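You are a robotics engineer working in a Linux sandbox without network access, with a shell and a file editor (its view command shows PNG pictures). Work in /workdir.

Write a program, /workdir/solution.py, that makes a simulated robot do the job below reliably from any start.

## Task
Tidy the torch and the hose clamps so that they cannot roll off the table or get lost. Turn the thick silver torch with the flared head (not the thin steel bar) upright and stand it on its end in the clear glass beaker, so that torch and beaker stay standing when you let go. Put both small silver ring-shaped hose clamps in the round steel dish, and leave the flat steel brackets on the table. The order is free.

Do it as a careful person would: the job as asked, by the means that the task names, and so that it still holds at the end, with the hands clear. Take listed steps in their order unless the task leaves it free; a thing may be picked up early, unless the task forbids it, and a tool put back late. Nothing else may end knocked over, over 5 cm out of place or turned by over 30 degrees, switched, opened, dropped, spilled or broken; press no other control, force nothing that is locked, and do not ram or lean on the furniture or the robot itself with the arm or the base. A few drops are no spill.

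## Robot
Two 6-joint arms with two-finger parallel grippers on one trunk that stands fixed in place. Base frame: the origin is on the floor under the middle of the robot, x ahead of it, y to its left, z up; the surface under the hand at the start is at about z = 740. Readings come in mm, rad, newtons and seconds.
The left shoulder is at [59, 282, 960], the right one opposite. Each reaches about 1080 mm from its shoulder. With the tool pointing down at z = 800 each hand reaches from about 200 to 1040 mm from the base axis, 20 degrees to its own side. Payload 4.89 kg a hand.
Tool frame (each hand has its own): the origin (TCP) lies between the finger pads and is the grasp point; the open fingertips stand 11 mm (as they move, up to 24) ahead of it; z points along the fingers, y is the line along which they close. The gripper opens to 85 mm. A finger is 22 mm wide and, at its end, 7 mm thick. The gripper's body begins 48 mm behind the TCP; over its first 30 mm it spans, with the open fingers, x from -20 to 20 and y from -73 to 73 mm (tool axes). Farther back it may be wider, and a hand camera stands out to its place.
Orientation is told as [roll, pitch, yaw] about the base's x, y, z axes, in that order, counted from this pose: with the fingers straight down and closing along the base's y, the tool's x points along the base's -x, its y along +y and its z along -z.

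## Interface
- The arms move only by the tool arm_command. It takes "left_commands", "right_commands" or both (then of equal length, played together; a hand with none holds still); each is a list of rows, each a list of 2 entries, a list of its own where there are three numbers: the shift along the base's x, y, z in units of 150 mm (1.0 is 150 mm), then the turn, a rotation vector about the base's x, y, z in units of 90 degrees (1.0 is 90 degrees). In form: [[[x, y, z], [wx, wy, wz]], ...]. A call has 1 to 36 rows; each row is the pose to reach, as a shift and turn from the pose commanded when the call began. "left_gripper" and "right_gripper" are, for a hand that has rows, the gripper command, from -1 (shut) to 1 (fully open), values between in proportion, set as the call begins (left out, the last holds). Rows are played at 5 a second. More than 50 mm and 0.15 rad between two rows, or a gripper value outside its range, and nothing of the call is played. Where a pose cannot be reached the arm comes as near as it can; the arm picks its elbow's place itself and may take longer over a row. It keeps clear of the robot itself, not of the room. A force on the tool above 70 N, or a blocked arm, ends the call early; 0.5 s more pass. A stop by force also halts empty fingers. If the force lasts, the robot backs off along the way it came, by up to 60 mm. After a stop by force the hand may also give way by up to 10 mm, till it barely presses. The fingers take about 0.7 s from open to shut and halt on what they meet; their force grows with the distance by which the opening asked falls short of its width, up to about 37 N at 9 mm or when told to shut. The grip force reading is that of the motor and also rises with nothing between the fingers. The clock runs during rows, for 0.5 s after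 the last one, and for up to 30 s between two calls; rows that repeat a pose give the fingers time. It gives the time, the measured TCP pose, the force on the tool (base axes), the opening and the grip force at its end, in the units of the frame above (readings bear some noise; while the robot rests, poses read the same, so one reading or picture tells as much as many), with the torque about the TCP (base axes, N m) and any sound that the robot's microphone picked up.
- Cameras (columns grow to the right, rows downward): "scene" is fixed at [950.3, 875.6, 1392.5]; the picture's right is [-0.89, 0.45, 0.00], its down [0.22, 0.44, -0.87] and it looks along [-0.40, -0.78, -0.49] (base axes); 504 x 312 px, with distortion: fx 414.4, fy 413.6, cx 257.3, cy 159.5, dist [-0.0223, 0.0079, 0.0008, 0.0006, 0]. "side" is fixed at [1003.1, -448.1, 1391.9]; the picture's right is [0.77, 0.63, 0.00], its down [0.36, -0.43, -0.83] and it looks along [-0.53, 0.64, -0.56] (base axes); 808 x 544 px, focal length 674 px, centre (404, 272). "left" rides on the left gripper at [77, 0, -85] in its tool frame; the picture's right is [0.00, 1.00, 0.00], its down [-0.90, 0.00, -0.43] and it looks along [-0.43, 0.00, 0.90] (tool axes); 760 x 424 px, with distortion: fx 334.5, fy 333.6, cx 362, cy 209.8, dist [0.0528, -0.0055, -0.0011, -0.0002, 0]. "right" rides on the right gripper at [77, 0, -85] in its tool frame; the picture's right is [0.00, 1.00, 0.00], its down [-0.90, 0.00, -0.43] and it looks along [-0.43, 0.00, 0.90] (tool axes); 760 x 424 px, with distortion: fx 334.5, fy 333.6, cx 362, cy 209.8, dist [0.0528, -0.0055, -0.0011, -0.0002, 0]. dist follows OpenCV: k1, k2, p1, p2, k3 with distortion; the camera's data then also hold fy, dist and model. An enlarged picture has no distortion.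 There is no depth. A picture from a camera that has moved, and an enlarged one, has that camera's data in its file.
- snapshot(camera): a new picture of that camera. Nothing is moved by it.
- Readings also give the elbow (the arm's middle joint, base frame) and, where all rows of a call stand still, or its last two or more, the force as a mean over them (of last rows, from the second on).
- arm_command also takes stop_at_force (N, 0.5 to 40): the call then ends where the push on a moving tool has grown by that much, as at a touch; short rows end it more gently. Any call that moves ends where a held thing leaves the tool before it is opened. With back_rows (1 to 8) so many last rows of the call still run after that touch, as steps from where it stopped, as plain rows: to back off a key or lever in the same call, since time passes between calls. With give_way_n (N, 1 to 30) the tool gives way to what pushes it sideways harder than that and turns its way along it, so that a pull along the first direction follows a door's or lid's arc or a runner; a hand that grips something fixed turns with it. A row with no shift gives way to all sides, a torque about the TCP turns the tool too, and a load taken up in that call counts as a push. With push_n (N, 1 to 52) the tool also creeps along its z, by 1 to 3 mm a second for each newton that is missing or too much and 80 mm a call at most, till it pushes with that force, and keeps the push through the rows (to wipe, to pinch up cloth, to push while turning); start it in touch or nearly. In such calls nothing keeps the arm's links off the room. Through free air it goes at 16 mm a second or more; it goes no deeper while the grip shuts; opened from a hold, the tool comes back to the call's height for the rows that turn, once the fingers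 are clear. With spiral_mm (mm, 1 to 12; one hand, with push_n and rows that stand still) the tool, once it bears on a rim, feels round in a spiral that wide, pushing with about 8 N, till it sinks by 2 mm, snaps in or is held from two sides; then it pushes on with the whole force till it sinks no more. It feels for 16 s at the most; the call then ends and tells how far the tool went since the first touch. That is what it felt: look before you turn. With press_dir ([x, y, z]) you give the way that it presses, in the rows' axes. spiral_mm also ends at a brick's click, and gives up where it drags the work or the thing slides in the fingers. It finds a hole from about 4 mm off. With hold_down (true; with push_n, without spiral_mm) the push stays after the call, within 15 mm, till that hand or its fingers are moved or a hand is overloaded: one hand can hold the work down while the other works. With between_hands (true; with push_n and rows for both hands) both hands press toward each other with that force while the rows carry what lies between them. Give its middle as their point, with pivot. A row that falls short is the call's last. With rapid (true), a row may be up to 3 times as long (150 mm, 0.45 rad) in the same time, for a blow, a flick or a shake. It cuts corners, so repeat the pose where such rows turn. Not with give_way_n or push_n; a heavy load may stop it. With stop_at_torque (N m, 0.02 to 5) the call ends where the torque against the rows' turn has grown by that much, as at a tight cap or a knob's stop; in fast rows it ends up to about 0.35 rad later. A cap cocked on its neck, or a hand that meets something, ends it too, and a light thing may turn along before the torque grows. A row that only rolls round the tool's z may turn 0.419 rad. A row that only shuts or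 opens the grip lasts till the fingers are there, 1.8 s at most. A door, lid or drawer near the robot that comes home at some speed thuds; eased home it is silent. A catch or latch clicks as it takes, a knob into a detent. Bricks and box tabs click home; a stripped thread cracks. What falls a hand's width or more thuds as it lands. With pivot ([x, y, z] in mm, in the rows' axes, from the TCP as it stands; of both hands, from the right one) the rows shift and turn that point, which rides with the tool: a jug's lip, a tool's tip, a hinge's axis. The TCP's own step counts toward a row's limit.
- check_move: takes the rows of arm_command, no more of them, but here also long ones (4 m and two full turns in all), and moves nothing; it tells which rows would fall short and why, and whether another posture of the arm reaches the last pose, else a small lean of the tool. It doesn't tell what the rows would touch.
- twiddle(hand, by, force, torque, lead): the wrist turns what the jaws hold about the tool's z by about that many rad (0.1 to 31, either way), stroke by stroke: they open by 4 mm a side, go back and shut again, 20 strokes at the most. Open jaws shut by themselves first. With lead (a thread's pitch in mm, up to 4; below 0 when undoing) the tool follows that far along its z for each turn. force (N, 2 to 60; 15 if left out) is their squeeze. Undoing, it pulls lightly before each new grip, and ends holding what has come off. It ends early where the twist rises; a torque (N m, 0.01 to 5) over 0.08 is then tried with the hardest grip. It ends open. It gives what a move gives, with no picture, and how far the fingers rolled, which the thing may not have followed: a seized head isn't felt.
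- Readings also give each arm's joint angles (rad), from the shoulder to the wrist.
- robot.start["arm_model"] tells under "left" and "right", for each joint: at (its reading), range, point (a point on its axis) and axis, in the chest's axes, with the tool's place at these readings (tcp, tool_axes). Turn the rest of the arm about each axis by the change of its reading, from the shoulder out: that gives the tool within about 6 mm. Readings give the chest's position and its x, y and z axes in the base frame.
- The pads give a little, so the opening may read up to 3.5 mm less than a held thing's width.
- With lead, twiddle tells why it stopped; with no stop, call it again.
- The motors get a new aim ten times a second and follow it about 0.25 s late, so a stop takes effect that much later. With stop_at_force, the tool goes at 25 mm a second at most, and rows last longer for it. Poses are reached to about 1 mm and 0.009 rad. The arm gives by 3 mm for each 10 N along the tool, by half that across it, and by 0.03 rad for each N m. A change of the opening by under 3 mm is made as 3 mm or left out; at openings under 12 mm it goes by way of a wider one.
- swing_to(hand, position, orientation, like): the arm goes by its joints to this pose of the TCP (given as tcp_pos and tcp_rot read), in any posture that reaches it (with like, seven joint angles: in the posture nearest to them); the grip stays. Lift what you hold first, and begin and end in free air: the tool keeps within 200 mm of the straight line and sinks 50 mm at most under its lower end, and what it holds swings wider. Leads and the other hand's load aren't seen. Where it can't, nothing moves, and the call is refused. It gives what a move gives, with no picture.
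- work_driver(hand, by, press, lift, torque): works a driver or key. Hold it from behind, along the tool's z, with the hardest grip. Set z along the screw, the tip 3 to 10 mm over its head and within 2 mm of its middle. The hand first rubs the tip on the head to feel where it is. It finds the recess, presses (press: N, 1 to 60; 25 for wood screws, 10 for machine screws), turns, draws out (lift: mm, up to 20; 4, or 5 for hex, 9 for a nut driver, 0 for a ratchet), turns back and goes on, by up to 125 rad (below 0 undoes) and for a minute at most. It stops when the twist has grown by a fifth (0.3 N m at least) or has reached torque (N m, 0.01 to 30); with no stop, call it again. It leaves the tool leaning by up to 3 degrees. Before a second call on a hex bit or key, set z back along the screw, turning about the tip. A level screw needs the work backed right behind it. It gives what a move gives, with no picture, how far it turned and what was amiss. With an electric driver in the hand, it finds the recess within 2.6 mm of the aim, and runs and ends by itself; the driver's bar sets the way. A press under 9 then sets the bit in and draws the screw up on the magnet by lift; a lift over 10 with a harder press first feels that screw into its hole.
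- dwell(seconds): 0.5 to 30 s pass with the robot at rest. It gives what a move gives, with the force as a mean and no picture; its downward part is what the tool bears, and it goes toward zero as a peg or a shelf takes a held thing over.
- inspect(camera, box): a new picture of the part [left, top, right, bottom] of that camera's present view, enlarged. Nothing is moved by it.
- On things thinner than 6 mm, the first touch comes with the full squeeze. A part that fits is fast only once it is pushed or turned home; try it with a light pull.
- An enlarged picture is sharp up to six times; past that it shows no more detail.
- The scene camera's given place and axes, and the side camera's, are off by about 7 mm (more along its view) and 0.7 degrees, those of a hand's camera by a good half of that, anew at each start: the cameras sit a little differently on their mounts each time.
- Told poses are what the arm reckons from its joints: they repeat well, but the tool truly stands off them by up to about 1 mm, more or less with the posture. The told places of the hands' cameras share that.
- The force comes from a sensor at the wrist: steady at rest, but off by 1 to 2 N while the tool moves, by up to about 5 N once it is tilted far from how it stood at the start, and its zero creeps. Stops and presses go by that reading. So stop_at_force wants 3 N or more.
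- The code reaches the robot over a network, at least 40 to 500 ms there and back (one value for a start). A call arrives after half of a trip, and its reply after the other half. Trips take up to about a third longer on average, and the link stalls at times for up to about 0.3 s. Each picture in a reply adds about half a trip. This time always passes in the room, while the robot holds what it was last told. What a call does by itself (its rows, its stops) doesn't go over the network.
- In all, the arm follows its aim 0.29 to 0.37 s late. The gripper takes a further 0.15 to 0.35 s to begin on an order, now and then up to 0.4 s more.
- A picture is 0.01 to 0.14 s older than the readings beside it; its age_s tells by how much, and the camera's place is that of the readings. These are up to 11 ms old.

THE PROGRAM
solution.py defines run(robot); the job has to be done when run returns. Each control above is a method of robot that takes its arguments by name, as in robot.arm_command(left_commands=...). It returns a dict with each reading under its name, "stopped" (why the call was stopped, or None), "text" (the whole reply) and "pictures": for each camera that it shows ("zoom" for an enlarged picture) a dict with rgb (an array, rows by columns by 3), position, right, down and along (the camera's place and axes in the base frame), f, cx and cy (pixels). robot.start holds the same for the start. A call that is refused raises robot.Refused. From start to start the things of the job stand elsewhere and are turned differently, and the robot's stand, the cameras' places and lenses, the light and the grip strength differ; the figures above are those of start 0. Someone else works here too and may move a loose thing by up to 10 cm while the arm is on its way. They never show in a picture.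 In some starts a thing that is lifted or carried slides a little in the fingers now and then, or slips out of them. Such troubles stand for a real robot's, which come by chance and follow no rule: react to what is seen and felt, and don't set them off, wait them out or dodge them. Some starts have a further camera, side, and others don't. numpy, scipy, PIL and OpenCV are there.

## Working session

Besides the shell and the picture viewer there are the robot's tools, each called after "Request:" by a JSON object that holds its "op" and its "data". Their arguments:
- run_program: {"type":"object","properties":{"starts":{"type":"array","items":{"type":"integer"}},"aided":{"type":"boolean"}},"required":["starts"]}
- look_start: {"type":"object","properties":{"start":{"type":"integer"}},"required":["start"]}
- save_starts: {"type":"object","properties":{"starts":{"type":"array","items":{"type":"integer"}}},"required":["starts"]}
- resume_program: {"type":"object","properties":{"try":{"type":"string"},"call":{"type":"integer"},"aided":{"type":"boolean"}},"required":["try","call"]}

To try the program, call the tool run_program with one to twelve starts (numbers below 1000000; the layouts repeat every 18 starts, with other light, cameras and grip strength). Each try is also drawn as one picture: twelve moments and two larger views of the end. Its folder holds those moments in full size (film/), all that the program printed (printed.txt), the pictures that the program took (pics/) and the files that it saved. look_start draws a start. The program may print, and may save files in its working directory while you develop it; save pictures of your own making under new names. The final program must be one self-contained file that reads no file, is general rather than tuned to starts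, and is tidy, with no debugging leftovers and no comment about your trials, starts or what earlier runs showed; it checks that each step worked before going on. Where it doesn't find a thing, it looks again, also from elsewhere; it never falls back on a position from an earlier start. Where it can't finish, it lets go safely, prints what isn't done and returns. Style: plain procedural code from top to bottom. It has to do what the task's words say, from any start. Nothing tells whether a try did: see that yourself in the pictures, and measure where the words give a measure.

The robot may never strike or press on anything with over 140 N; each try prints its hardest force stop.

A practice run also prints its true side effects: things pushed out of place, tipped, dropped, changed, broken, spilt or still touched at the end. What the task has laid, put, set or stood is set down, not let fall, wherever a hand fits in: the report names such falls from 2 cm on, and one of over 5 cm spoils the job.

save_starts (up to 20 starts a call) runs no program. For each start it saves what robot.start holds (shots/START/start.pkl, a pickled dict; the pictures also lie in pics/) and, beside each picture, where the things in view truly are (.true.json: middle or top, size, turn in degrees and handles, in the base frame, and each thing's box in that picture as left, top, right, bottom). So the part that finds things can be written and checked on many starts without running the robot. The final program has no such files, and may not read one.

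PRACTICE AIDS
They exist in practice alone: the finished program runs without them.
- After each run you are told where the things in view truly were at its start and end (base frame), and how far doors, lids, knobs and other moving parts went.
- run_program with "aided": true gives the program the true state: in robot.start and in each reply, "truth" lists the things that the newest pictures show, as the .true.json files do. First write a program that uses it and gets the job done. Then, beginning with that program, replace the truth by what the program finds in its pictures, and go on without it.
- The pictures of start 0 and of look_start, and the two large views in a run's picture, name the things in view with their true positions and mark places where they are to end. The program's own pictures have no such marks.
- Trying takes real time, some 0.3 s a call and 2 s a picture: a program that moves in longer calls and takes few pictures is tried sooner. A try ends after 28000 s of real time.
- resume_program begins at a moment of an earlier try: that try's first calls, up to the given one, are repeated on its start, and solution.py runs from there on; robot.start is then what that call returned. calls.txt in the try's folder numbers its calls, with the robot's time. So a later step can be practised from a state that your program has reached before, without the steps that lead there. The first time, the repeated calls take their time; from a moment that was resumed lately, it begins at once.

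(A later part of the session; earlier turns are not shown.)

Request:
{"op": "run_program", "data": {"starts": [416209,418010,419811,421612,423413,425214,427015,428816,430617], "aided": false}}

```text
start 416209: the program ran to its end; ended at 286 s after 123 calls; force stops 0; side effects: none; picture: runs/022_start416209/film.png
truly, at the start (base frame, mm): torch middle [623.0, -160.0, 762.0], turned 114.0 degrees; measuring beaker middle [449.0, -227.0, 787.0], turned -145.0 degrees; hose clamp middle [869.0, 304.0, 750.0], turned -90.0 degrees; parts dish middle [499.0, 412.0, 761.0], turned 13.0 degrees; hose clamp middle [899.0, 239.0, 750.0], turned -90.0 degrees; plus key middle [716.0, 296.0, 785.0], slid to -0.0 (shut 0.0, open 2.0); power key middle [703.0, 294.0, 771.0], slid to -0.0 (shut 0.0, open 2.0); minus key middle [690.0, 292.0, 757.0], slid to -0.0 (shut 0.0, open 2.0); display lead middle [723.0, 389.0, 752.0]; handlebar display middle [733.0, 269.0, 767.0], turned -90.0 degrees; throttle grip middle [805.0, 381.0, 760.0], turned to -0.0 degrees (shut 0.0, open 65.0); twist throttle middle [880.0, 385.0, 761.0], turned -78.0 degrees; zip slider middle [758.0, 163.0, 765.0], slid to 0.0 (shut 0.0, open 197.0); left clamp screw middle [863.0, 285.0, 750.0], turned to 0.0 degrees (shut 0.0, open 360.0); torque arm middle [878.0, 315.0, 742.0], turned -90.0 degrees; left clamp band middle [889.0, 307.0, 750.0], turned to -0.0 degrees (shut 0.0, open 15.0)
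truly, at the end (base frame, mm): torch middle [448.0, -227.0, 826.0], turned -81.0 degrees; measuring beaker middle [449.0, -227.0, 787.0], turned -145.0 degrees; hose clamp middle [478.0, 388.0, 760.0], turned -115.0 degrees; parts dish middle [499.0, 412.0, 761.0], turned 13.0 degrees; hose clamp middle [505.0, 435.0, 760.0], turned -91.0 degrees; right clamp screw middle [498.0, 417.0, 760.0], turned to 0.4 degrees (shut 0.0, open 360.0); right clamp band middle [525.0, 438.0, 760.0], turned to 0.0 degrees (shut 0.0, open 15.0); left clamp screw middle [464.0, 374.0, 760.0], turned to 0.4 degrees (shut 0.0, open 360.0); left clamp band middle [498.0, 382.0, 760.0], turned to 0.0 degrees (shut 0.0, open 15.0)
truly, parts that move: plus key slides from 0 (shut) to 2 (open) mm: -0 at the start, -0 to -0 on the way, -0 at the end; power key slides from 0 (shut) to 2 (open) mm: -0 at the start, -0 to -0 on the way, -0 at the end; minus key slides from 0 (shut) to 2 (open) mm: -0 at the start, -0 to -0 on the way, -0 at the end; throttle grip turns from 0 (shut) to 65 (open) degrees: -0 at the start, -0 to -0 on the way, -0 at the end; zip slider slides from 0 (shut) to 197 (open) mm: 0 at the start, 0 to 0 on the way, 0 at the end; left clamp screw turns from 0 (shut) to 360 (open) degrees: 0 at the start, 0 to 0.4 on the way, 0.4 at the end; left clamp band turns from 0 (shut) to 15 (open) degrees: -0 at the start, -0 to -0 on the way, 0 at the end; case lid turns from 0 (shut) to 170 (open) degrees: -0 at the start, -0 to -0 on the way, -0 at the end
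Done: both hose clamps lie in the dish and the torch stands in the beaker.

start 418010: the program ran to its end; ended at 240 s after 125 calls; force stops 0; side effects: none; picture: runs/022_start418010/film.png
truly, at the start (base frame, mm): torch middle [414.0, -16.0, 762.0], turned -38.0 degrees; measuring beaker middle [552.0, -348.0, 787.0], turned -8.0 degrees; hose clamp middle [819.0, 254.0, 750.0], turned -90.0 degrees; parts dish middle [511.0, 409.0, 761.0], turned -98.0 degrees; hose clamp middle [849.0, 189.0, 750.0], turned -90.0 degrees; plus key middle [666.0, 246.0, 785.0], slid to -0.0 (shut 0.0, open 2.0); power key middle [653.0, 244.0, 771.0], slid to -0.0 (shut 0.0, open 2.0); minus key middle [640.0, 243.0, 757.0], slid to -0.0 (shut 0.0, open 2.0); extension bar middle [450.0, 147.0, 749.0], turned 0.0 degrees; zip slider middle [708.0, 113.0, 765.0], slid to 0.0 (shut 0.0, open 197.0); handlebar display middle [683.0, 219.0, 767.0], turned -90.0 degrees
truly, at the end (base frame, mm): torch middle [555.0, -349.0, 826.0], turned 114.0 degrees; measuring beaker middle [552.0, -348.0, 787.0], turned -8.0 degrees; hose clamp middle [496.0, 380.0, 760.0], turned -100.0 degrees; parts dish middle [511.0, 409.0, 761.0], turned -98.0 degrees; hose clamp middle [517.0, 433.0, 760.0], turned -95.0 degrees; right clamp band middle [538.0, 434.0, 760.0], turned to 0.0 degrees (shut 0.0, open 15.0); left clamp band middle [517.0, 379.0, 760.0], turned to 0.0 degrees (shut 0.0, open 15.0); display lead middle [673.0, 339.0, 752.0]; plus key middle [666.0, 246.0, 785.0], slid to -0.0 (shut 0.0, open 2.0); power key middle [653.0, 244.0, 771.0], slid to -0.0 (shut 0.0, open 2.0)
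truly, parts that move: plus key slides from 0 (shut) to 2 (open) mm: -0 at the start, -0 to -0 on the way, -0 at the end; power key slides from 0 (shut) to 2 (open) mm: -0 at the start, -0 to -0 on the way, -0 at the end; minus key slides from 0 (shut) to 2 (open) mm: -0 at the start, -0 to -0 on the way, -0 at the end; zip slider slides from 0 (shut) to 197 (open) mm: 0 at the start, 0 to 0 on the way, 0 at the end; throttle grip turns from 0 (shut) to 65 (open) degrees: -0 at the start, -0 to -0 on the way, -0 at the end; left clamp screw turns from 0 (shut) to 360 (open) degrees: 0 at the start, 0 to 0.4 on the way, 0.4 at the end; left clamp band turns from 0 (shut) to 15 (open) degrees: -0 at the start, -0 to -0 on the way, 0 at the end; right clamp screw turns from 0 (shut) to 360 (open) degrees: -0 at the start, -0 to 0.4 on the way, 0.4 at the end
Done: both hose clamps lie in the dish and the torch stands in the beaker.

start 419811: the program ran to its end; ended at 314 s after 164 calls; force stops 0; side effects: hose clamp was dropped, not set down; hose clamp was let fall 9 cm into its place; picture: runs/022_start419811/film.png
truly, at the start (base frame, mm): torch middle [484.0, -193.0, 762.0], turned -75.0 degrees; measuring beaker middle [410.0, -368.0, 787.0], turned -16.0 degrees; hose clamp middle [819.0, 254.0, 750.0], turned -90.0 degrees; parts dish middle [395.0, 137.0, 761.0], turned 133.0 degrees; hose clamp middle [849.0, 189.0, 750.0], turned -90.0 degrees; plus key middle [666.0, 246.0, 785.0], slid to -0.0 (shut 0.0, open 2.0); power key middle [653.0, 244.0, 771.0], slid to -0.0 (shut 0.0, open 2.0); minus key middle [640.0, 242.0, 757.0], slid to -0.0 (shut 0.0, open 2.0); extension bar middle [450.0, -9.0, 749.0], turned 0.0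 degrees; handlebar display middle [683.0, 219.0, 767.0], turned -90.0 degrees; display lead middle [673.0, 339.0, 752.0]; cut-off brake middle [718.0, -408.0, 756.0], turned -90.0 degrees; zip slider middle [708.0, 113.0, 765.0], slid to 0.0 (shut 0.0, open 197.0); throttle grip middle [755.0, 331.0, 760.0], turned to -0.0 degrees (shut 0.0, open 65.0)
truly, at the end (base frame, mm): torch middle [411.0, -368.0, 826.0], turned 95.0 degrees; measuring beaker middle [410.0, -368.0, 787.0], turned -16.0 degrees; hose clamp middle [395.0, 162.0, 760.0], turned -92.0 degrees; parts dish middle [395.0, 137.0, 761.0], turned 133.0 degrees; hose clamp middle [363.0, 131.0, 760.0], turned -48.0 degrees; display lead middle [672.0, 339.0, 752.0]; plus key middle [666.0, 246.0, 785.0], slid to -0.0 (shut 0.0, open 2.0); power key middle [653.0, 244.0, 771.0], slid to -0.0 (shut 0.0, open 2.0); left clamp band middle [415.0, 165.0, 760.0], turned to 0.0 degrees (shut 0.0, open 15.0)
truly, parts that move: plus key slides from 0 (shut) to 2 (open) mm: -0 at the start, -0 to -0 on the way, -0 at the end; power key slides from 0 (shut) to 2 (open) mm: -0 at the start, -0 to -0 on the way, -0 at the end; minus key slides from 0 (shut) to 2 (open) mm: -0 at the start, -0 to -0 on the way, -0 at the end; zip slider slides from 0 (shut) to 197 (open) mm: 0 at the start, 0 to 0 on the way, 0 at the end; throttle grip turns from 0 (shut) to 65 (open) degrees: -0 at the start, -0 to -0 on the way, -0 at the end; left clamp screw turns from 0 (shut) to 360 (open) degrees: 0 at the start, 0 to 0.3 on the way, 0.3 at the end; left clamp band turns from 0 (shut) to 15 (open) degrees: -0 at the start, -0 to -0 on the way, 0 at the end; right clamp screw turns from 0 (shut) to 360 (open) degrees: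 -0 at the start, -0.1 to 15.5 on the way, 15.5 at the end
The left hand lost its load, 140 mm above the table.
The left hand lost its load, 123 mm above the table.
Done: both hose clamps lie in the dish and the torch stands in the beaker.

start 421612: the program ran to its end; ended at 263 s after 139 calls; force stops 0; side effects: none; picture: runs/022_start421612/film.png
truly, at the start (base frame, mm): torch middle [411.0, 62.0, 762.0], turned 104.0 degrees; measuring beaker middle [470.0, -231.0, 787.0], turned 117.0 degrees; hose clamp middle [819.0, 254.0, 750.0], turned -90.0 degrees; parts dish middle [365.0, 427.0, 761.0], turned 11.0 degrees; hose clamp middle [849.0, 189.0, 750.0], turned -90.0 degrees; display lead middle [673.0, 339.0, 752.0]; throttle grip middle [754.0, 331.0, 760.0], turned to -0.0 degrees (shut 0.0, open 65.0); plus key middle [666.0, 246.0, 785.0], slid to -0.0 (shut 0.0, open 2.0); power key middle [653.0, 244.0, 771.0], slid to -0.0 (shut 0.0, open 2.0); throttle lead middle [814.0, 553.0, 744.0]; twist throttle middle [830.0, 335.0, 761.0], turned -78.0 degrees; minus key middle [640.0, 243.0, 757.0], slid to -0.0 (shut 0.0, open 2.0); handlebar display middle [683.0, 219.0, 767.0], turned -90.0 degrees; display plug middle [675.0, 696.0, 744.0], turned 180.0 degrees; torque arm middle [828.0, 265.0, 742.0], turned -90.0 degrees; extension bar middle [450.0, 201.0, 749.0], turned 0.0 degrees
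truly, at the end (base frame, mm): torch middle [470.0, -229.0, 826.0], turned -81.0 degrees; measuring beaker middle [470.0, -231.0, 787.0], turned 117.0 degrees; hose clamp middle [358.0, 396.0, 760.0], turned -84.0 degrees; parts dish middle [365.0, 427.0, 761.0], turned 11.0 degrees; hose clamp middle [364.0, 453.0, 760.0], turned -90.0 degrees; right clamp band middle [384.0, 456.0, 760.0], turned to 0.0 degrees (shut 0.0, open 15.0); right clamp screw middle [357.0, 435.0, 760.0], turned to 0.4 degrees (shut 0.0, open 360.0); left clamp band middle [377.0, 401.0, 760.0], turned to 0.0 degrees (shut 0.0, open 15.0); left clamp screw middle [353.0, 377.0, 760.0], turned to 0.4 degrees (shut 0.0, open 360.0); extension bar middle [450.0, 201.0, 749.0], turned 0.0 degrees; display lead middle [673.0, 339.0, 752.0]; plus key middle [666.0, 246.0, 785.0], slid to -0.0 (shut 0.0, open 2.0); power key middle [653.0, 244.0, 771.0], slid to -0.0 (shut 0.0, open 2.0)
truly, parts that move: throttle grip turns from 0 (shut) to 65 (open) degrees: -0 at the start, -0 to -0 on the way, -0 at the end; plus key slides from 0 (shut) to 2 (open) mm: -0 at the start, -0 to -0 on the way, -0 at the end; power key slides from 0 (shut) to 2 (open) mm: -0 at the start, -0 to -0 on the way, -0 at the end; minus key slides from 0 (shut) to 2 (open) mm: -0 at the start, -0 to -0 on the way, -0 at the end; left clamp screw turns from 0 (shut) to 360 (open) degrees: 0 at the start, 0 to 0.4 on the way, 0.4 at the end; zip slider slides from 0 (shut) to 197 (open) mm: 0 at the start, 0 to 0 on the way, 0 at the end; left clamp band turns from 0 (shut) to 15 (open) degrees: -0 at the start, -0 to -0 on the way, 0 at the end; right clamp screw turns from 0 (shut) to 360 (open) degrees: -0 at the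 start, -0 to 0.4 on the way, 0.4 at the end
Done: both hose clamps lie in the dish and the torch stands in the beaker.

start 423413: the program ran to its end; ended at 275 s after 138 calls; force stops 0; side effects: none; picture: runs/022_start423413/film.png
truly, at the start (base frame, mm): torch middle [461.0, -105.0, 762.0], turned 81.0 degrees; measuring beaker middle [625.0, -276.0, 787.0], turned -132.0 degrees; hose clamp middle [869.0, 254.0, 750.0], turned -90.0 degrees; parts dish middle [422.0, 395.0, 761.0], turned 162.0 degrees; hose clamp middle [899.0, 189.0, 750.0], turned -90.0 degrees; plus key middle [716.0, 246.0, 785.0], slid to -0.0 (shut 0.0, open 2.0); display lead middle [723.0, 339.0, 752.0]; power key middle [703.0, 244.0, 771.0], slid to -0.0 (shut 0.0, open 2.0); minus key middle [690.0, 243.0, 757.0], slid to -0.0 (shut 0.0, open 2.0); handlebar display middle [733.0, 219.0, 767.0], turned -90.0 degrees; throttle grip middle [804.0, 331.0, 760.0], turned to -0.0 degrees (shut 0.0, open 65.0); twist throttle middle [880.0, 335.0, 761.0], turned -78.0 degrees
truly, at the end (base frame, mm): torch middle [623.0, -278.0, 826.0], turned -97.0 degrees; measuring beaker middle [625.0, -276.0, 787.0], turned -132.0 degrees; hose clamp middle [407.0, 367.0, 760.0], turned -99.0 degrees; parts dish middle [422.0, 395.0, 761.0], turned 162.0 degrees; hose clamp middle [422.0, 420.0, 760.0], turned -90.0 degrees; right clamp band middle [442.0, 423.0, 760.0], turned to 0.0 degrees (shut 0.0, open 15.0); left clamp band middle [428.0, 366.0, 760.0], turned to 0.0 degrees (shut 0.0, open 15.0); left clamp screw middle [398.0, 349.0, 760.0], turned to 0.3 degrees (shut 0.0, open 360.0)
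truly, parts that move: plus key slides from 0 (shut) to 2 (open) mm: -0 at the start, -0 to -0 on the way, -0 at the end; power key slides from 0 (shut) to 2 (open) mm: -0 at the start, -0 to -0 on the way, -0 at the end; minus key slides from 0 (shut) to 2 (open) mm: -0 at the start, -0 to -0 on the way, -0 at the end; throttle grip turns from 0 (shut) to 65 (open) degrees: -0 at the start, -0 to -0 on the way, -0 at the end; zip slider slides from 0 (shut) to 197 (open) mm: 0 at the start, 0 to 0 on the way, 0 at the end; left clamp screw turns from 0 (shut) to 360 (open) degrees: 0 at the start, 0 to 0.3 on the way, 0.3 at the end; left clamp band turns from 0 (shut) to 15 (open) degrees: -0 at the start, -0 to -0 on the way, 0 at the end; right clamp screw turns from 0 (shut) to 360 (open) degrees: -0 at the start, -0 to 0.3 on the way, 0.3 at the end
Done: both hose clamps lie in the dish and the torch stands in the beaker.

start 425214: the program ran to its end; ended at 224 s after 124 calls; force stops 0; side effects: none; picture: runs/022_start425214/film.png
truly, at the start (base frame, mm): torch middle [410.0, 0.0, 762.0], turned -134.0 degrees; measuring beaker middle [591.0, 58.0, 787.0], turned -115.0 degrees; hose clamp middle [869.0, 204.0, 750.0], turned -90.0 degrees; parts dish middle [520.0, 365.0, 761.0], turned 143.0 degrees; hose clamp middle [899.0, 139.0, 750.0], turned -90.0 degrees; zip slider middle [758.0, 63.0, 765.0], slid to 0.0 (shut 0.0, open 197.0); case lid middle [868.0, -12.0, 780.0], turned to -0.0 degrees (shut 0.0, open 170.0); handlebar display middle [733.0, 169.0, 767.0], turned -90.0 degrees; display plug middle [725.0, 646.0, 744.0], turned 180.0 degrees; extension bar middle [500.0, 162.0, 749.0], turned 0.0 degrees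; zip case middle [868.0, -12.0, 754.0], turned -78.0 degrees; plus key middle [716.0, 196.0, 785.0], slid to -0.0 (shut 0.0, open 2.0)
truly, at the end (base frame, mm): torch middle [590.0, 57.0, 826.0], turned 10.0 degrees; measuring beaker middle [591.0, 58.0, 787.0], turned -115.0 degrees; hose clamp middle [498.0, 341.0, 760.0], turned -110.0 degrees; parts dish middle [520.0, 365.0, 761.0], turned 143.0 degrees; hose clamp middle [527.0, 389.0, 760.0], turned -95.0 degrees; right clamp screw middle [518.0, 371.0, 760.0], turned to 0.3 degrees (shut 0.0, open 360.0); right clamp band middle [547.0, 391.0, 760.0], turned to 0.0 degrees (shut 0.0, open 15.0); left clamp screw middle [485.0, 326.0, 760.0], turned to 0.3 degrees (shut 0.0, open 360.0); left clamp band middle [518.0, 337.0, 760.0], turned to 0.0 degrees (shut 0.0, open 15.0)
truly, parts that move: zip slider slides from 0 (shut) to 197 (open) mm: 0 at the start, 0 to 0 on the way, 0 at the end; case lid turns from 0 (shut) to 170 (open) degrees: -0 at the start, -0 to -0 on the way, -0 at the end; plus key slides from 0 (shut) to 2 (open) mm: -0 at the start, -0 to -0 on the way, -0 at the end; power key slides from 0 (shut) to 2 (open) mm: -0 at the start, -0 to -0 on the way, -0 at the end; minus key slides from 0 (shut) to 2 (open) mm: -0 at the start, -0 to -0 on the way, -0 at the end; throttle grip turns from 0 (shut) to 65 (open) degrees: -0 at the start, -0 to -0 on the way, -0 at the end; left clamp screw turns from 0 (shut) to 360 (open) degrees: 0 at the start, 0 to 0.3 on the way, 0.3 at the end; left clamp band turns from 0 (shut) to 15 (open) degrees: -0 at the start, -0 to -0 on the way, 0 at the end
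Done: both hose clamps lie in the dish and the torch stands in the beaker.

start 427015: the program ran to its end; ended at 370 s after 184 calls; force stops 0; side effects: none; picture: runs/022_start427015/film.png
truly, at the start (base frame, mm): torch middle [603.0, -420.0, 762.0], turned -103.0 degrees; measuring beaker middle [522.0, -611.0, 787.0], turned 43.0 degrees; hose clamp middle [869.0, 204.0, 750.0], turned -90.0 degrees; parts dish middle [480.0, 222.0, 761.0], turned 20.0 degrees; hose clamp middle [899.0, 139.0, 750.0], turned -90.0 degrees; cut-off brake middle [768.0, -458.0, 756.0], turned -90.0 degrees; plus key middle [716.0, 196.0, 785.0], slid to -0.0 (shut 0.0, open 2.0); power key middle [703.0, 194.0, 771.0], slid to -0.0 (shut 0.0, open 2.0); minus key middle [690.0, 192.0, 757.0], slid to -0.0 (shut 0.0, open 2.0); handlebar display middle [733.0, 169.0, 767.0], turned -90.0 degrees; cut-off lever middle [820.0, -531.0, 750.0], turned to -0.0 degrees (shut 0.0, open 26.0); zip slider middle [758.0, 63.0, 765.0], slid to 0.0 (shut 0.0, open 197.0); display lead middle [723.0, 289.0, 752.0]; brake lead middle [884.0, -463.0, 742.0]; throttle grip middle [805.0, 281.0, 760.0], turned to -0.0 degrees (shut 0.0, open 65.0); extension bar middle [500.0, -130.0, 749.0], turned 0.0 degrees
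truly, at the end (base frame, mm): torch middle [524.0, -611.0, 826.0], turned 84.0 degrees; measuring beaker middle [522.0, -611.0, 787.0], turned 43.0 degrees; hose clamp middle [451.0, 221.0, 760.0], turned -162.0 degrees; parts dish middle [480.0, 222.0, 761.0], turned 20.0 degrees; hose clamp middle [499.0, 226.0, 760.0], turned -72.0 degrees; left clamp screw middle [431.0, 221.0, 760.0], turned to 0.4 degrees (shut 0.0, open 360.0); right clamp band middle [517.0, 235.0, 760.0], turned to 0.0 degrees (shut 0.0, open 15.0); left clamp band middle [460.0, 203.0, 760.0], turned to 0.0 degrees (shut 0.0, open 15.0); right clamp screw middle [498.0, 206.0, 760.0], turned to 0.1 degrees (shut 0.0, open 360.0)
truly, parts that move: plus key slides from 0 (shut) to 2 (open) mm: -0 at the start, -0 to -0 on the way, -0 at the end; power key slides from 0 (shut) to 2 (open) mm: -0 at the start, -0 to -0 on the way, -0 at the end; minus key slides from 0 (shut) to 2 (open) mm: -0 at the start, -0 to -0 on the way, -0 at the end; cut-off lever turns from 0 (shut) to 26 (open) degrees: -0 at the start, -0 to -0 on the way, -0 at the end; zip slider slides from 0 (shut) to 197 (open) mm: 0 at the start, 0 to 0 on the way, 0 at the end; throttle grip turns from 0 (shut) to 65 (open) degrees: -0 at the start, -0 to -0 on the way, -0 at the end; left clamp screw turns from 0 (shut) to 360 (open) degrees: 0 at the start, 0 to 0.4 on the way, 0.4 at the end; left clamp band turns from 0 (shut) to 15 (open) degrees: -0 at the start, -0 to -0 on the way, 0 at the end
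The left hand lost its load, 114 mm above the table.
The left hand lost its load, 94 mm above the table.
The right hand lost its load, 122 mm above the table.
The right hand lost its load, 92 mm above the table.
Done: both hose clamps lie in the dish and the torch stands in the beaker.

start 428816: the program ran to its end; ended at 322 s after 153 calls; force stops 0; side effects: none; picture: runs/022_start428816/film.png
truly, at the start (base frame, mm): torch middle [494.0, -77.0, 762.0], turned 37.0 degrees; measuring beaker middle [408.0, -215.0, 787.0], turned -54.0 degrees; hose clamp middle [869.0, 254.0, 750.0], turned -90.0 degrees; parts dish middle [508.0, 373.0, 761.0], turned 157.0 degrees; hose clamp middle [899.0, 189.0, 750.0], turned -90.0 degrees; extension bar middle [435.0, 90.0, 749.0], turned 0.0 degrees; plus key middle [716.0, 246.0, 785.0], slid to -0.0 (shut 0.0, open 2.0); display lead middle [723.0, 339.0, 752.0]
truly, at the end (base frame, mm): torch middle [410.0, -218.0, 826.0], turned 130.0 degrees; measuring beaker middle [408.0, -215.0, 787.0], turned -54.0 degrees; hose clamp middle [492.0, 344.0, 760.0], turned -95.0 degrees; parts dish middle [508.0, 373.0, 761.0], turned 157.0 degrees; hose clamp middle [515.0, 397.0, 760.0], turned -95.0 degrees; right clamp band middle [535.0, 399.0, 760.0], turned to 0.0 degrees (shut 0.0, open 15.0); left clamp band middle [513.0, 346.0, 760.0], turned to 0.0 degrees (shut 0.0, open 15.0)
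truly, parts that move: plus key slides from 0 (shut) to 2 (open) mm: -0 at the start, -0 to -0 on the way, -0 at the end; power key slides from 0 (shut) to 2 (open) mm: -0 at the start, -0 to -0 on the way, -0 at the end; minus key slides from 0 (shut) to 2 (open) mm: -0 at the start, -0 to -0 on the way, -0 at the end; zip slider slides from 0 (shut) to 197 (open) mm: 0 at the start, 0 to 0 on the way, 0 at the end; throttle grip turns from 0 (shut) to 65 (open) degrees: -0 at the start, -0 to -0 on the way, -0 at the end; left clamp screw turns from 0 (shut) to 360 (open) degrees: 0 at the start, 0 to 0.3 on the way, 0.3 at the end; left clamp band turns from 0 (shut) to 15 (open) degrees: -0 at the start, -0 to -0 on the way, 0 at the end; right clamp screw turns from 0 (shut) to 360 (open) degrees: -0 at the start, -0 to 0.3 on the way, 0.3 at the end
Done: both hose clamps lie in the dish and the torch stands in the beaker.

start 430617: the program ran to its end; ended at 312 s after 148 calls; force stops 0; side effects: none; picture: runs/022_start430617/film.png
truly, at the start (base frame, mm): torch middle [459.0, -161.0, 762.0], turned -22.0 degrees; measuring beaker middle [590.0, -281.0, 787.0], turned -82.0 degrees; hose clamp middle [869.0, 254.0, 750.0], turned -90.0 degrees; parts dish middle [521.0, 275.0, 761.0], turned -159.0 degrees; hose clamp middle [899.0, 189.0, 750.0], turned -90.0 degrees; plus key middle [716.0, 246.0, 785.0], slid to -0.0 (shut 0.0, open 2.0); power key middle [703.0, 244.0, 771.0], slid to -0.0 (shut 0.0, open 2.0); minus key middle [690.0, 242.0, 757.0], slid to -0.0 (shut 0.0, open 2.0); handlebar display middle [733.0, 219.0, 767.0], turned -90.0 degrees; display lead middle [723.0, 339.0, 752.0]; zip slider middle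 [758.0, 113.0, 765.0], slid to 0.0 (shut 0.0, open 197.0); throttle grip middle [805.0, 331.0, 760.0], turned to -0.0 degrees (shut 0.0, open 65.0); left clamp screw middle [863.0, 235.0, 750.0], turned to 0.0 degrees (shut 0.0, open 360.0); twist throttle middle [880.0, 335.0, 761.0], turned -78.0 degrees; torque arm middle [878.0, 265.0, 742.0], turned -90.0 degrees; extension bar middle [500.0, 44.0, 749.0], turned 0.0 degrees
truly, at the end (base frame, mm): torch middle [591.0, -283.0, 826.0], turned 111.0 degrees; measuring beaker middle [590.0, -281.0, 787.0], turned -82.0 degrees; hose clamp middle [507.0, 245.0, 760.0], turned -83.0 degrees; parts dish middle [521.0, 275.0, 761.0], turned -159.0 degrees; hose clamp middle [520.0, 301.0, 760.0], turned -98.0 degrees; right clamp band middle [541.0, 301.0, 760.0], turned to 0.0 degrees (shut 0.0, open 15.0); right clamp screw middle [511.0, 283.0, 760.0], turned to 0.4 degrees (shut 0.0, open 360.0); left clamp band middle [526.0, 250.0, 760.0], turned to 0.0 degrees (shut 0.0, open 15.0); left clamp screw middle [502.0, 226.0, 760.0], turned to 0.4 degrees (shut 0.0, open 360.0)
truly, parts that move: plus key slides from 0 (shut) to 2 (open) mm: -0 at the start, -0 to -0 on the way, -0 at the end; power key slides from 0 (shut) to 2 (open) mm: -0 at the start, -0 to -0 on the way, -0 at the end; minus key slides from 0 (shut) to 2 (open) mm: -0 at the start, -0 to -0 on the way, -0 at the end; zip slider slides from 0 (shut) to 197 (open) mm: 0 at the start, 0 to 0 on the way, 0 at the end; throttle grip turns from 0 (shut) to 65 (open) degrees: -0 at the start, -0 to -0 on the way, -0 at the end; left clamp screw turns from 0 (shut) to 360 (open) degrees: 0 at the start, 0 to 0.4 on the way, 0.4 at the end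; left clamp band turns from 0 (shut) to 15 (open) degrees: -0 at the start, -0 to -0 on the way, 0 at the end; right clamp screw turns from 0 (shut) to 360 (open) degrees: -0 at the start, -0 to 0.4 on the way, 0.4 at the end
The left hand lost its load, 90 mm above the table.
Done: both hose clamps lie in the dish and the torch stands in the beaker.
```

View /workdir/runs/021_start405403/film.png

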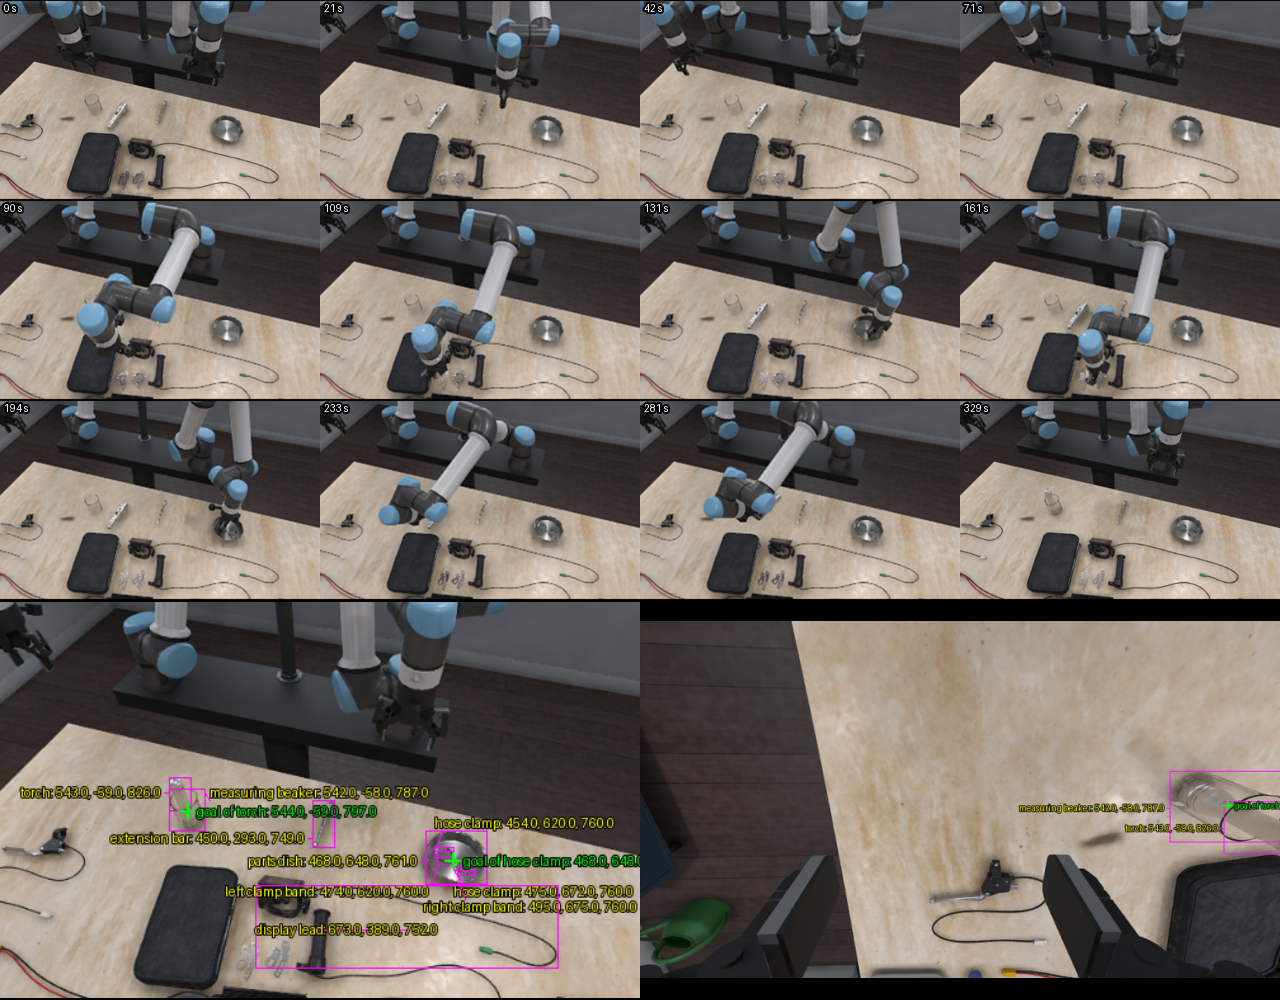

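```bash
cd /workdir && ls runs/022_start419811 runs/022_start419811/film; cat runs/022_start419811/printed.txt; sed -n 30,125p runs/022_start419811/calls.txt | tr '\n' ';' | cut -c1-4000
```

```text
runs/022_start419811:
calls.txt
film
film.png
pics
printed.txt
solution.py

runs/022_start419811/film:
00_0s.png
01_24s.png
02_46s.png
03_71s.png
04_90s.png
05_108s.png
06_131s.png
07_160s.png
08_195s.png
09_230s.png
10_276s.png
11_314s.png
The left hand lost its load, 140 mm above the table.
The left hand lost its load, 123 mm above the table.
Done: both hose clamps lie in the dish and the torch stands in the beaker.
30 61.2 s arm_command;31 64.3 s arm_command;32 64.4 s inspect;33 64.6 s inspect;34 66.7 s arm_command;35 66.8 s inspect;36 71.2 s arm_command;37 71.3 s inspect;38 71.6 s inspect;39 72.1 s check_move;40 76.4 s arm_command;41 76.5 s inspect;42 77.1 s check_move;43 79.2 s arm_command;44 79.3 s inspect;45 81.0 s arm_command;46 84.1 s arm_command;47 86.8 s arm_command;48 89.5 s arm_command;49 91.8 s arm_command;50 94.8 s arm_command;51 96.5 s arm_command;52 101.0 s arm_command;53 101.1 s inspect;54 101.3 s inspect;55 103.4 s arm_command;56 103.5 s inspect;57 108.3 s arm_command;58 108.4 s inspect;59 108.6 s inspect;60 109.2 s check_move;61 112.9 s arm_command;62 116.4 s arm_command;63 116.5 s inspect;64 118.2 s arm_command;65 121.5 s arm_command;66 124.0 s arm_command;67 126.7 s arm_command;68 131.0 s arm_command;69 132.1 s arm_command;70 132.2 s inspect;71 133.8 s arm_command;72 136.3 s arm_command;73 138.2 s arm_command;74 141.9 s arm_command;75 142.0 s inspect;76 142.2 s inspect;77 144.3 s arm_command;78 144.4 s inspect;79 144.6 s inspect;80 148.3 s arm_command;81 148.4 s inspect;82 148.6 s inspect;83 154.2 s arm_command;84 154.3 s inspect;85 154.5 s inspect;86 160.0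 s arm_command;87 160.1 s inspect;88 160.4 s inspect;89 162.6 s inspect;90 170.1 s arm_command;91 170.2 s inspect;92 170.5 s inspect;93 172.7 s inspect;94 174.8 s inspect;95 177.0 s inspect;96 179.0 s inspect;97 184.3 s arm_command;98 184.4 s inspect;99 184.7 s inspect;100 186.8 s inspect;101 188.9 s inspect;102 195.3 s arm_command;103 195.4 s inspect;104 195.6 s inspect;105 196.1 s check_move;106 200.8 s arm_command;107 200.9 s inspect;108 202.6 s arm_command;109 205.9 s arm_command;110 208.6 s arm_command;111 211.3 s arm_command;112 216.4 s arm_command;113 217.6 s arm_command;114 217.7 s inspect;115 221.3 s arm_command;116 221.4 s inspect;117 222.7 s arm_command;118 225.0 s arm_command;119 227.7 s arm_command;120 230.2 s arm_command;121 232.9 s arm_command;122 237.6 s arm_command;123 237.8 s inspect;124 237.9 s inspect;125 240.1 s arm_command;
```

View /workdir/runs/022_start419811/film.png

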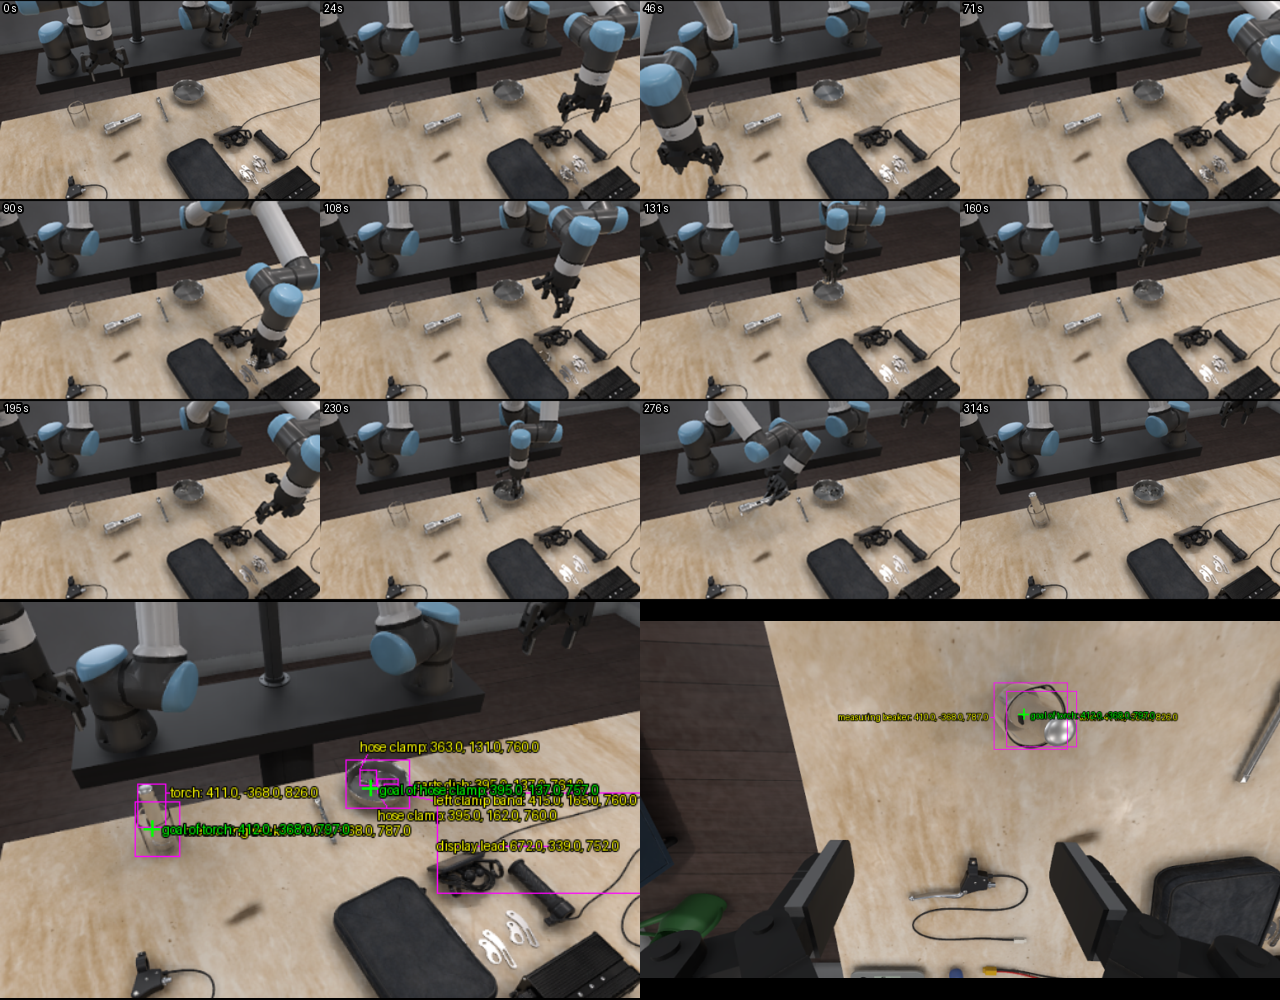

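```bash
cd /workdir && ls runs/022_start419811/pics | grep png | tr '\n' ' ' | cut -c1-1500; python - <<'E'
import cv2,numpy as np,glob
d='runs/022_start419811/pics/'
T=[]
for n in (44,59,63,70,76,79):
    f=glob.glob(d+'%03d_zoom.png'%n)
    if f:
        im=cv2.resize(cv2.imread(f[0]),(600,335));cv2.putText(im,str(n),(5,20),0,.7,(0,255,0),2);T.append(im)
while len(T)%2:T.append(0*T[0])
cv2.imwrite('v/a.png',np.vstack([np.hstack(T[i:i+2]) for i in range(0,len(T),2)]))
E
```

```text
000_left.png 000_right.png 000_scene.png 000_side.png 003_zoom.png 006_zoom.png 008_zoom.png 011_zoom.png 013_zoom.png 016_zoom.png 020_zoom.png 022_zoom.png 025_zoom.png 027_zoom.png 030_zoom.png 032_zoom.png 035_zoom.png 036_zoom.png 040_zoom.png 041_zoom.png 043_zoom.png 046_zoom.png 047_zoom.png 051_zoom.png 054_zoom.png 067_zoom.png 068_zoom.png 070_zoom.png 073_zoom.png 074_zoom.png 079_zoom.png 088_zoom.png 094_zoom.png 095_zoom.png 097_zoom.png 098_zoom.png 101_zoom.png 102_zoom.png 104_zoom.png 105_zoom.png 108_zoom.png 109_zoom.png 110_zoom.png 113_zoom.png 114_zoom.png 115_zoom.png 116_zoom.png 117_zoom.png 118_zoom.png 121_zoom.png 122_zoom.png 123_zoom.png 124_zoom.png 127_zoom.png 128_zoom.png 131_zoom.png 140_zoom.png 142_zoom.png 150_zoom.png 151_zoom.png 153_zoom.png 154_zoom.png 155_zoom.png 159_zoom.png 160_zoom.png 162_zoom.png 163_zoom.png 168_zoom.png 170_zoom.png 172_zoom.png 175_zoom.png 180_zoom.png 181_zoom.png 183_zoom.png 187_zoom.png 194_zoom.png 195_zoom.png 
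```

View /workdir/v/a.png

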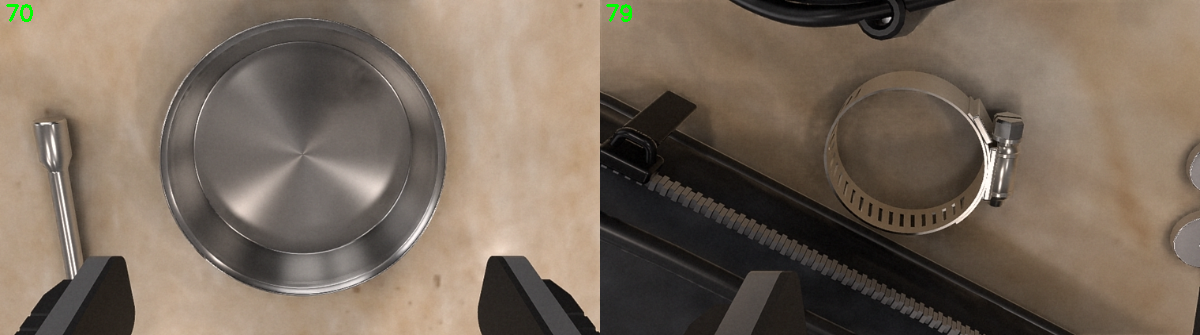

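```bash
cd /workdir && python - <<'E'
import cv2,numpy as np,glob
d='runs/022_start419811/pics/'
T=[]
for n in (88,98,140,142):
    im=cv2.resize(cv2.imread(d+'%03d_zoom.png'%n),(600,335));cv2.putText(im,str(n),(5,20),0,.7,(0,255,0),2);T.append(im)
cv2.imwrite('v/a.png',np.vstack([np.hstack(T[i:i+2]) for i in range(0,len(T),2)]))
E
grep -h "clamp grip" runs/01[5-9]*/dbg.txt runs/020*/dbg.txt | awk '{print $10}' | sort | uniq -c
python - <<'E'
import glob,re
# outcome of each lifted grip, by the opening at the grip
for f in sorted(glob.glob('/workdir/runs/0*/dbg.txt')):
    L=open(f).read().splitlines();w=None
    for i,l in enumerate(L):
        if ' clamp grip ' in l: w=l.split('] ')[1].split()[0];t0=None
        if ' torch grip ' in l: w=None
        if w in('46','13','11'):
            if 'left the tool' in l: print(f.split('/')[-2],w,'LEFT',l.split()[0],re.findall(r'\[[^\]]*\]',l)[1],'opening before',[x.split(' o ')[1].split()[0] for x in L[max(0,i-14):i+1] if ' mv ' in x]);w=None
            elif ' touched ' in l: print(f.split('/')[-2],w,'SET');w=None
E
```

```text
     16 11
     33 13
    141 41
      9 46
015_start13 13 SET
015_start4 13 LEFT 171.4 [547.7, 161.6, 879.8] opening before ['66.5', '27.3', '27.3', '13.3', '12.2', '0.0']
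015_start7 13 SET
016_start0 46 LEFT 220.9 [841.6, 100.3, 771.3] opening before ['66.3', '69.2', '69.2', '12.5']
016_start16 13 SET
017_start300000 13 SET
019_start310806 11 SET
020_start12 46 LEFT 341.3 [520.9, 109.3, 879.6] opening before ['66.3', '69.3', '69.3', '40.8', '40.5', '0.0']
020_start13 46 LEFT 663.9 [948.2, 288.8, 857.5] opening before ['66.0', '66.0', '68.8', '68.8', '42.8', '20.4']
020_start4 46 SET
```

View /workdir/v/a.png

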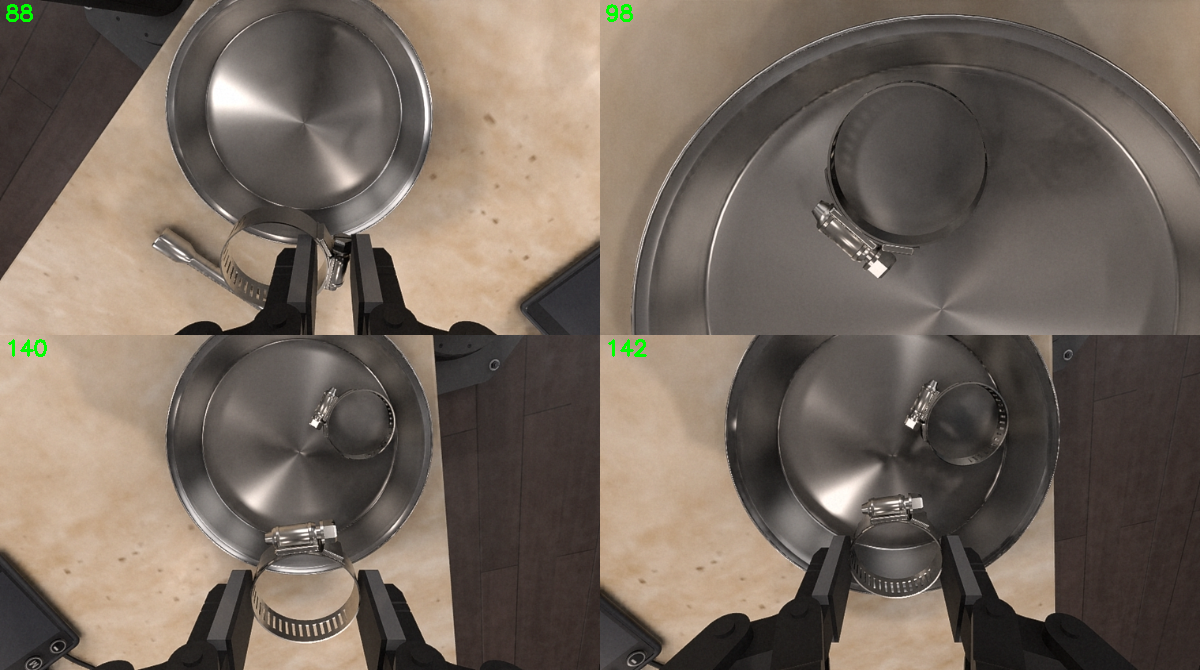

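```bash
cd /workdir && python - <<'E'
import glob,re,numpy as np
hi,lo=[],[]
for f in sorted(glob.glob('runs/0*/dbg.txt')):
    if int(f.split('/')[1][:3])<8: continue
    L=open(f).read().splitlines()
    for i,l in enumerate(L):
        w=l.split()
        if w[1]=='dish' and ' mv ' in L[i-2]:
            z=eval(re.findall(r'\[[^\]]*\]',L[i-2])[1])[2]; s=float(w[-1])
            if 870<z<890: hi.append(s)
            elif z<850: lo.append(s)
for n,a in(('880',hi),('low',lo)): print(n,len(a),np.round(np.sort(a)[:14],2),np.round(np.percentile(a,[25,50,75]),2))
E
cat ed.py
```

```text
880 84 [0.05 0.06 0.09 0.11 0.12 0.16 0.18 0.19 0.47 0.52 0.52 0.53 0.53 0.54] [0.56 0.64 0.69]
low 76 [0.43 0.45 0.46 0.46 0.47 0.48 0.48 0.49 0.5  0.51 0.51 0.52 0.52 0.52] [0.54 0.56 0.58]
def sub(name,*pairs):
    p=f'/workdir/src/{name}.py';s=open(p).read()
    for a,b in zip(pairs[::2],pairs[1::2]):
        assert s.count(a)==1,(name,s.count(a),a)
        s=s.replace(a,b)
    open(p,'w').write(s)
def between(name,a,b,new):
    p=f'/workdir/src/{name}.py';s=open(p).read()
    i=s.index(a);j=s.index(b,i) if b else len(s)
    open(p,'w').write(s[:i]+new+s[j:])
```

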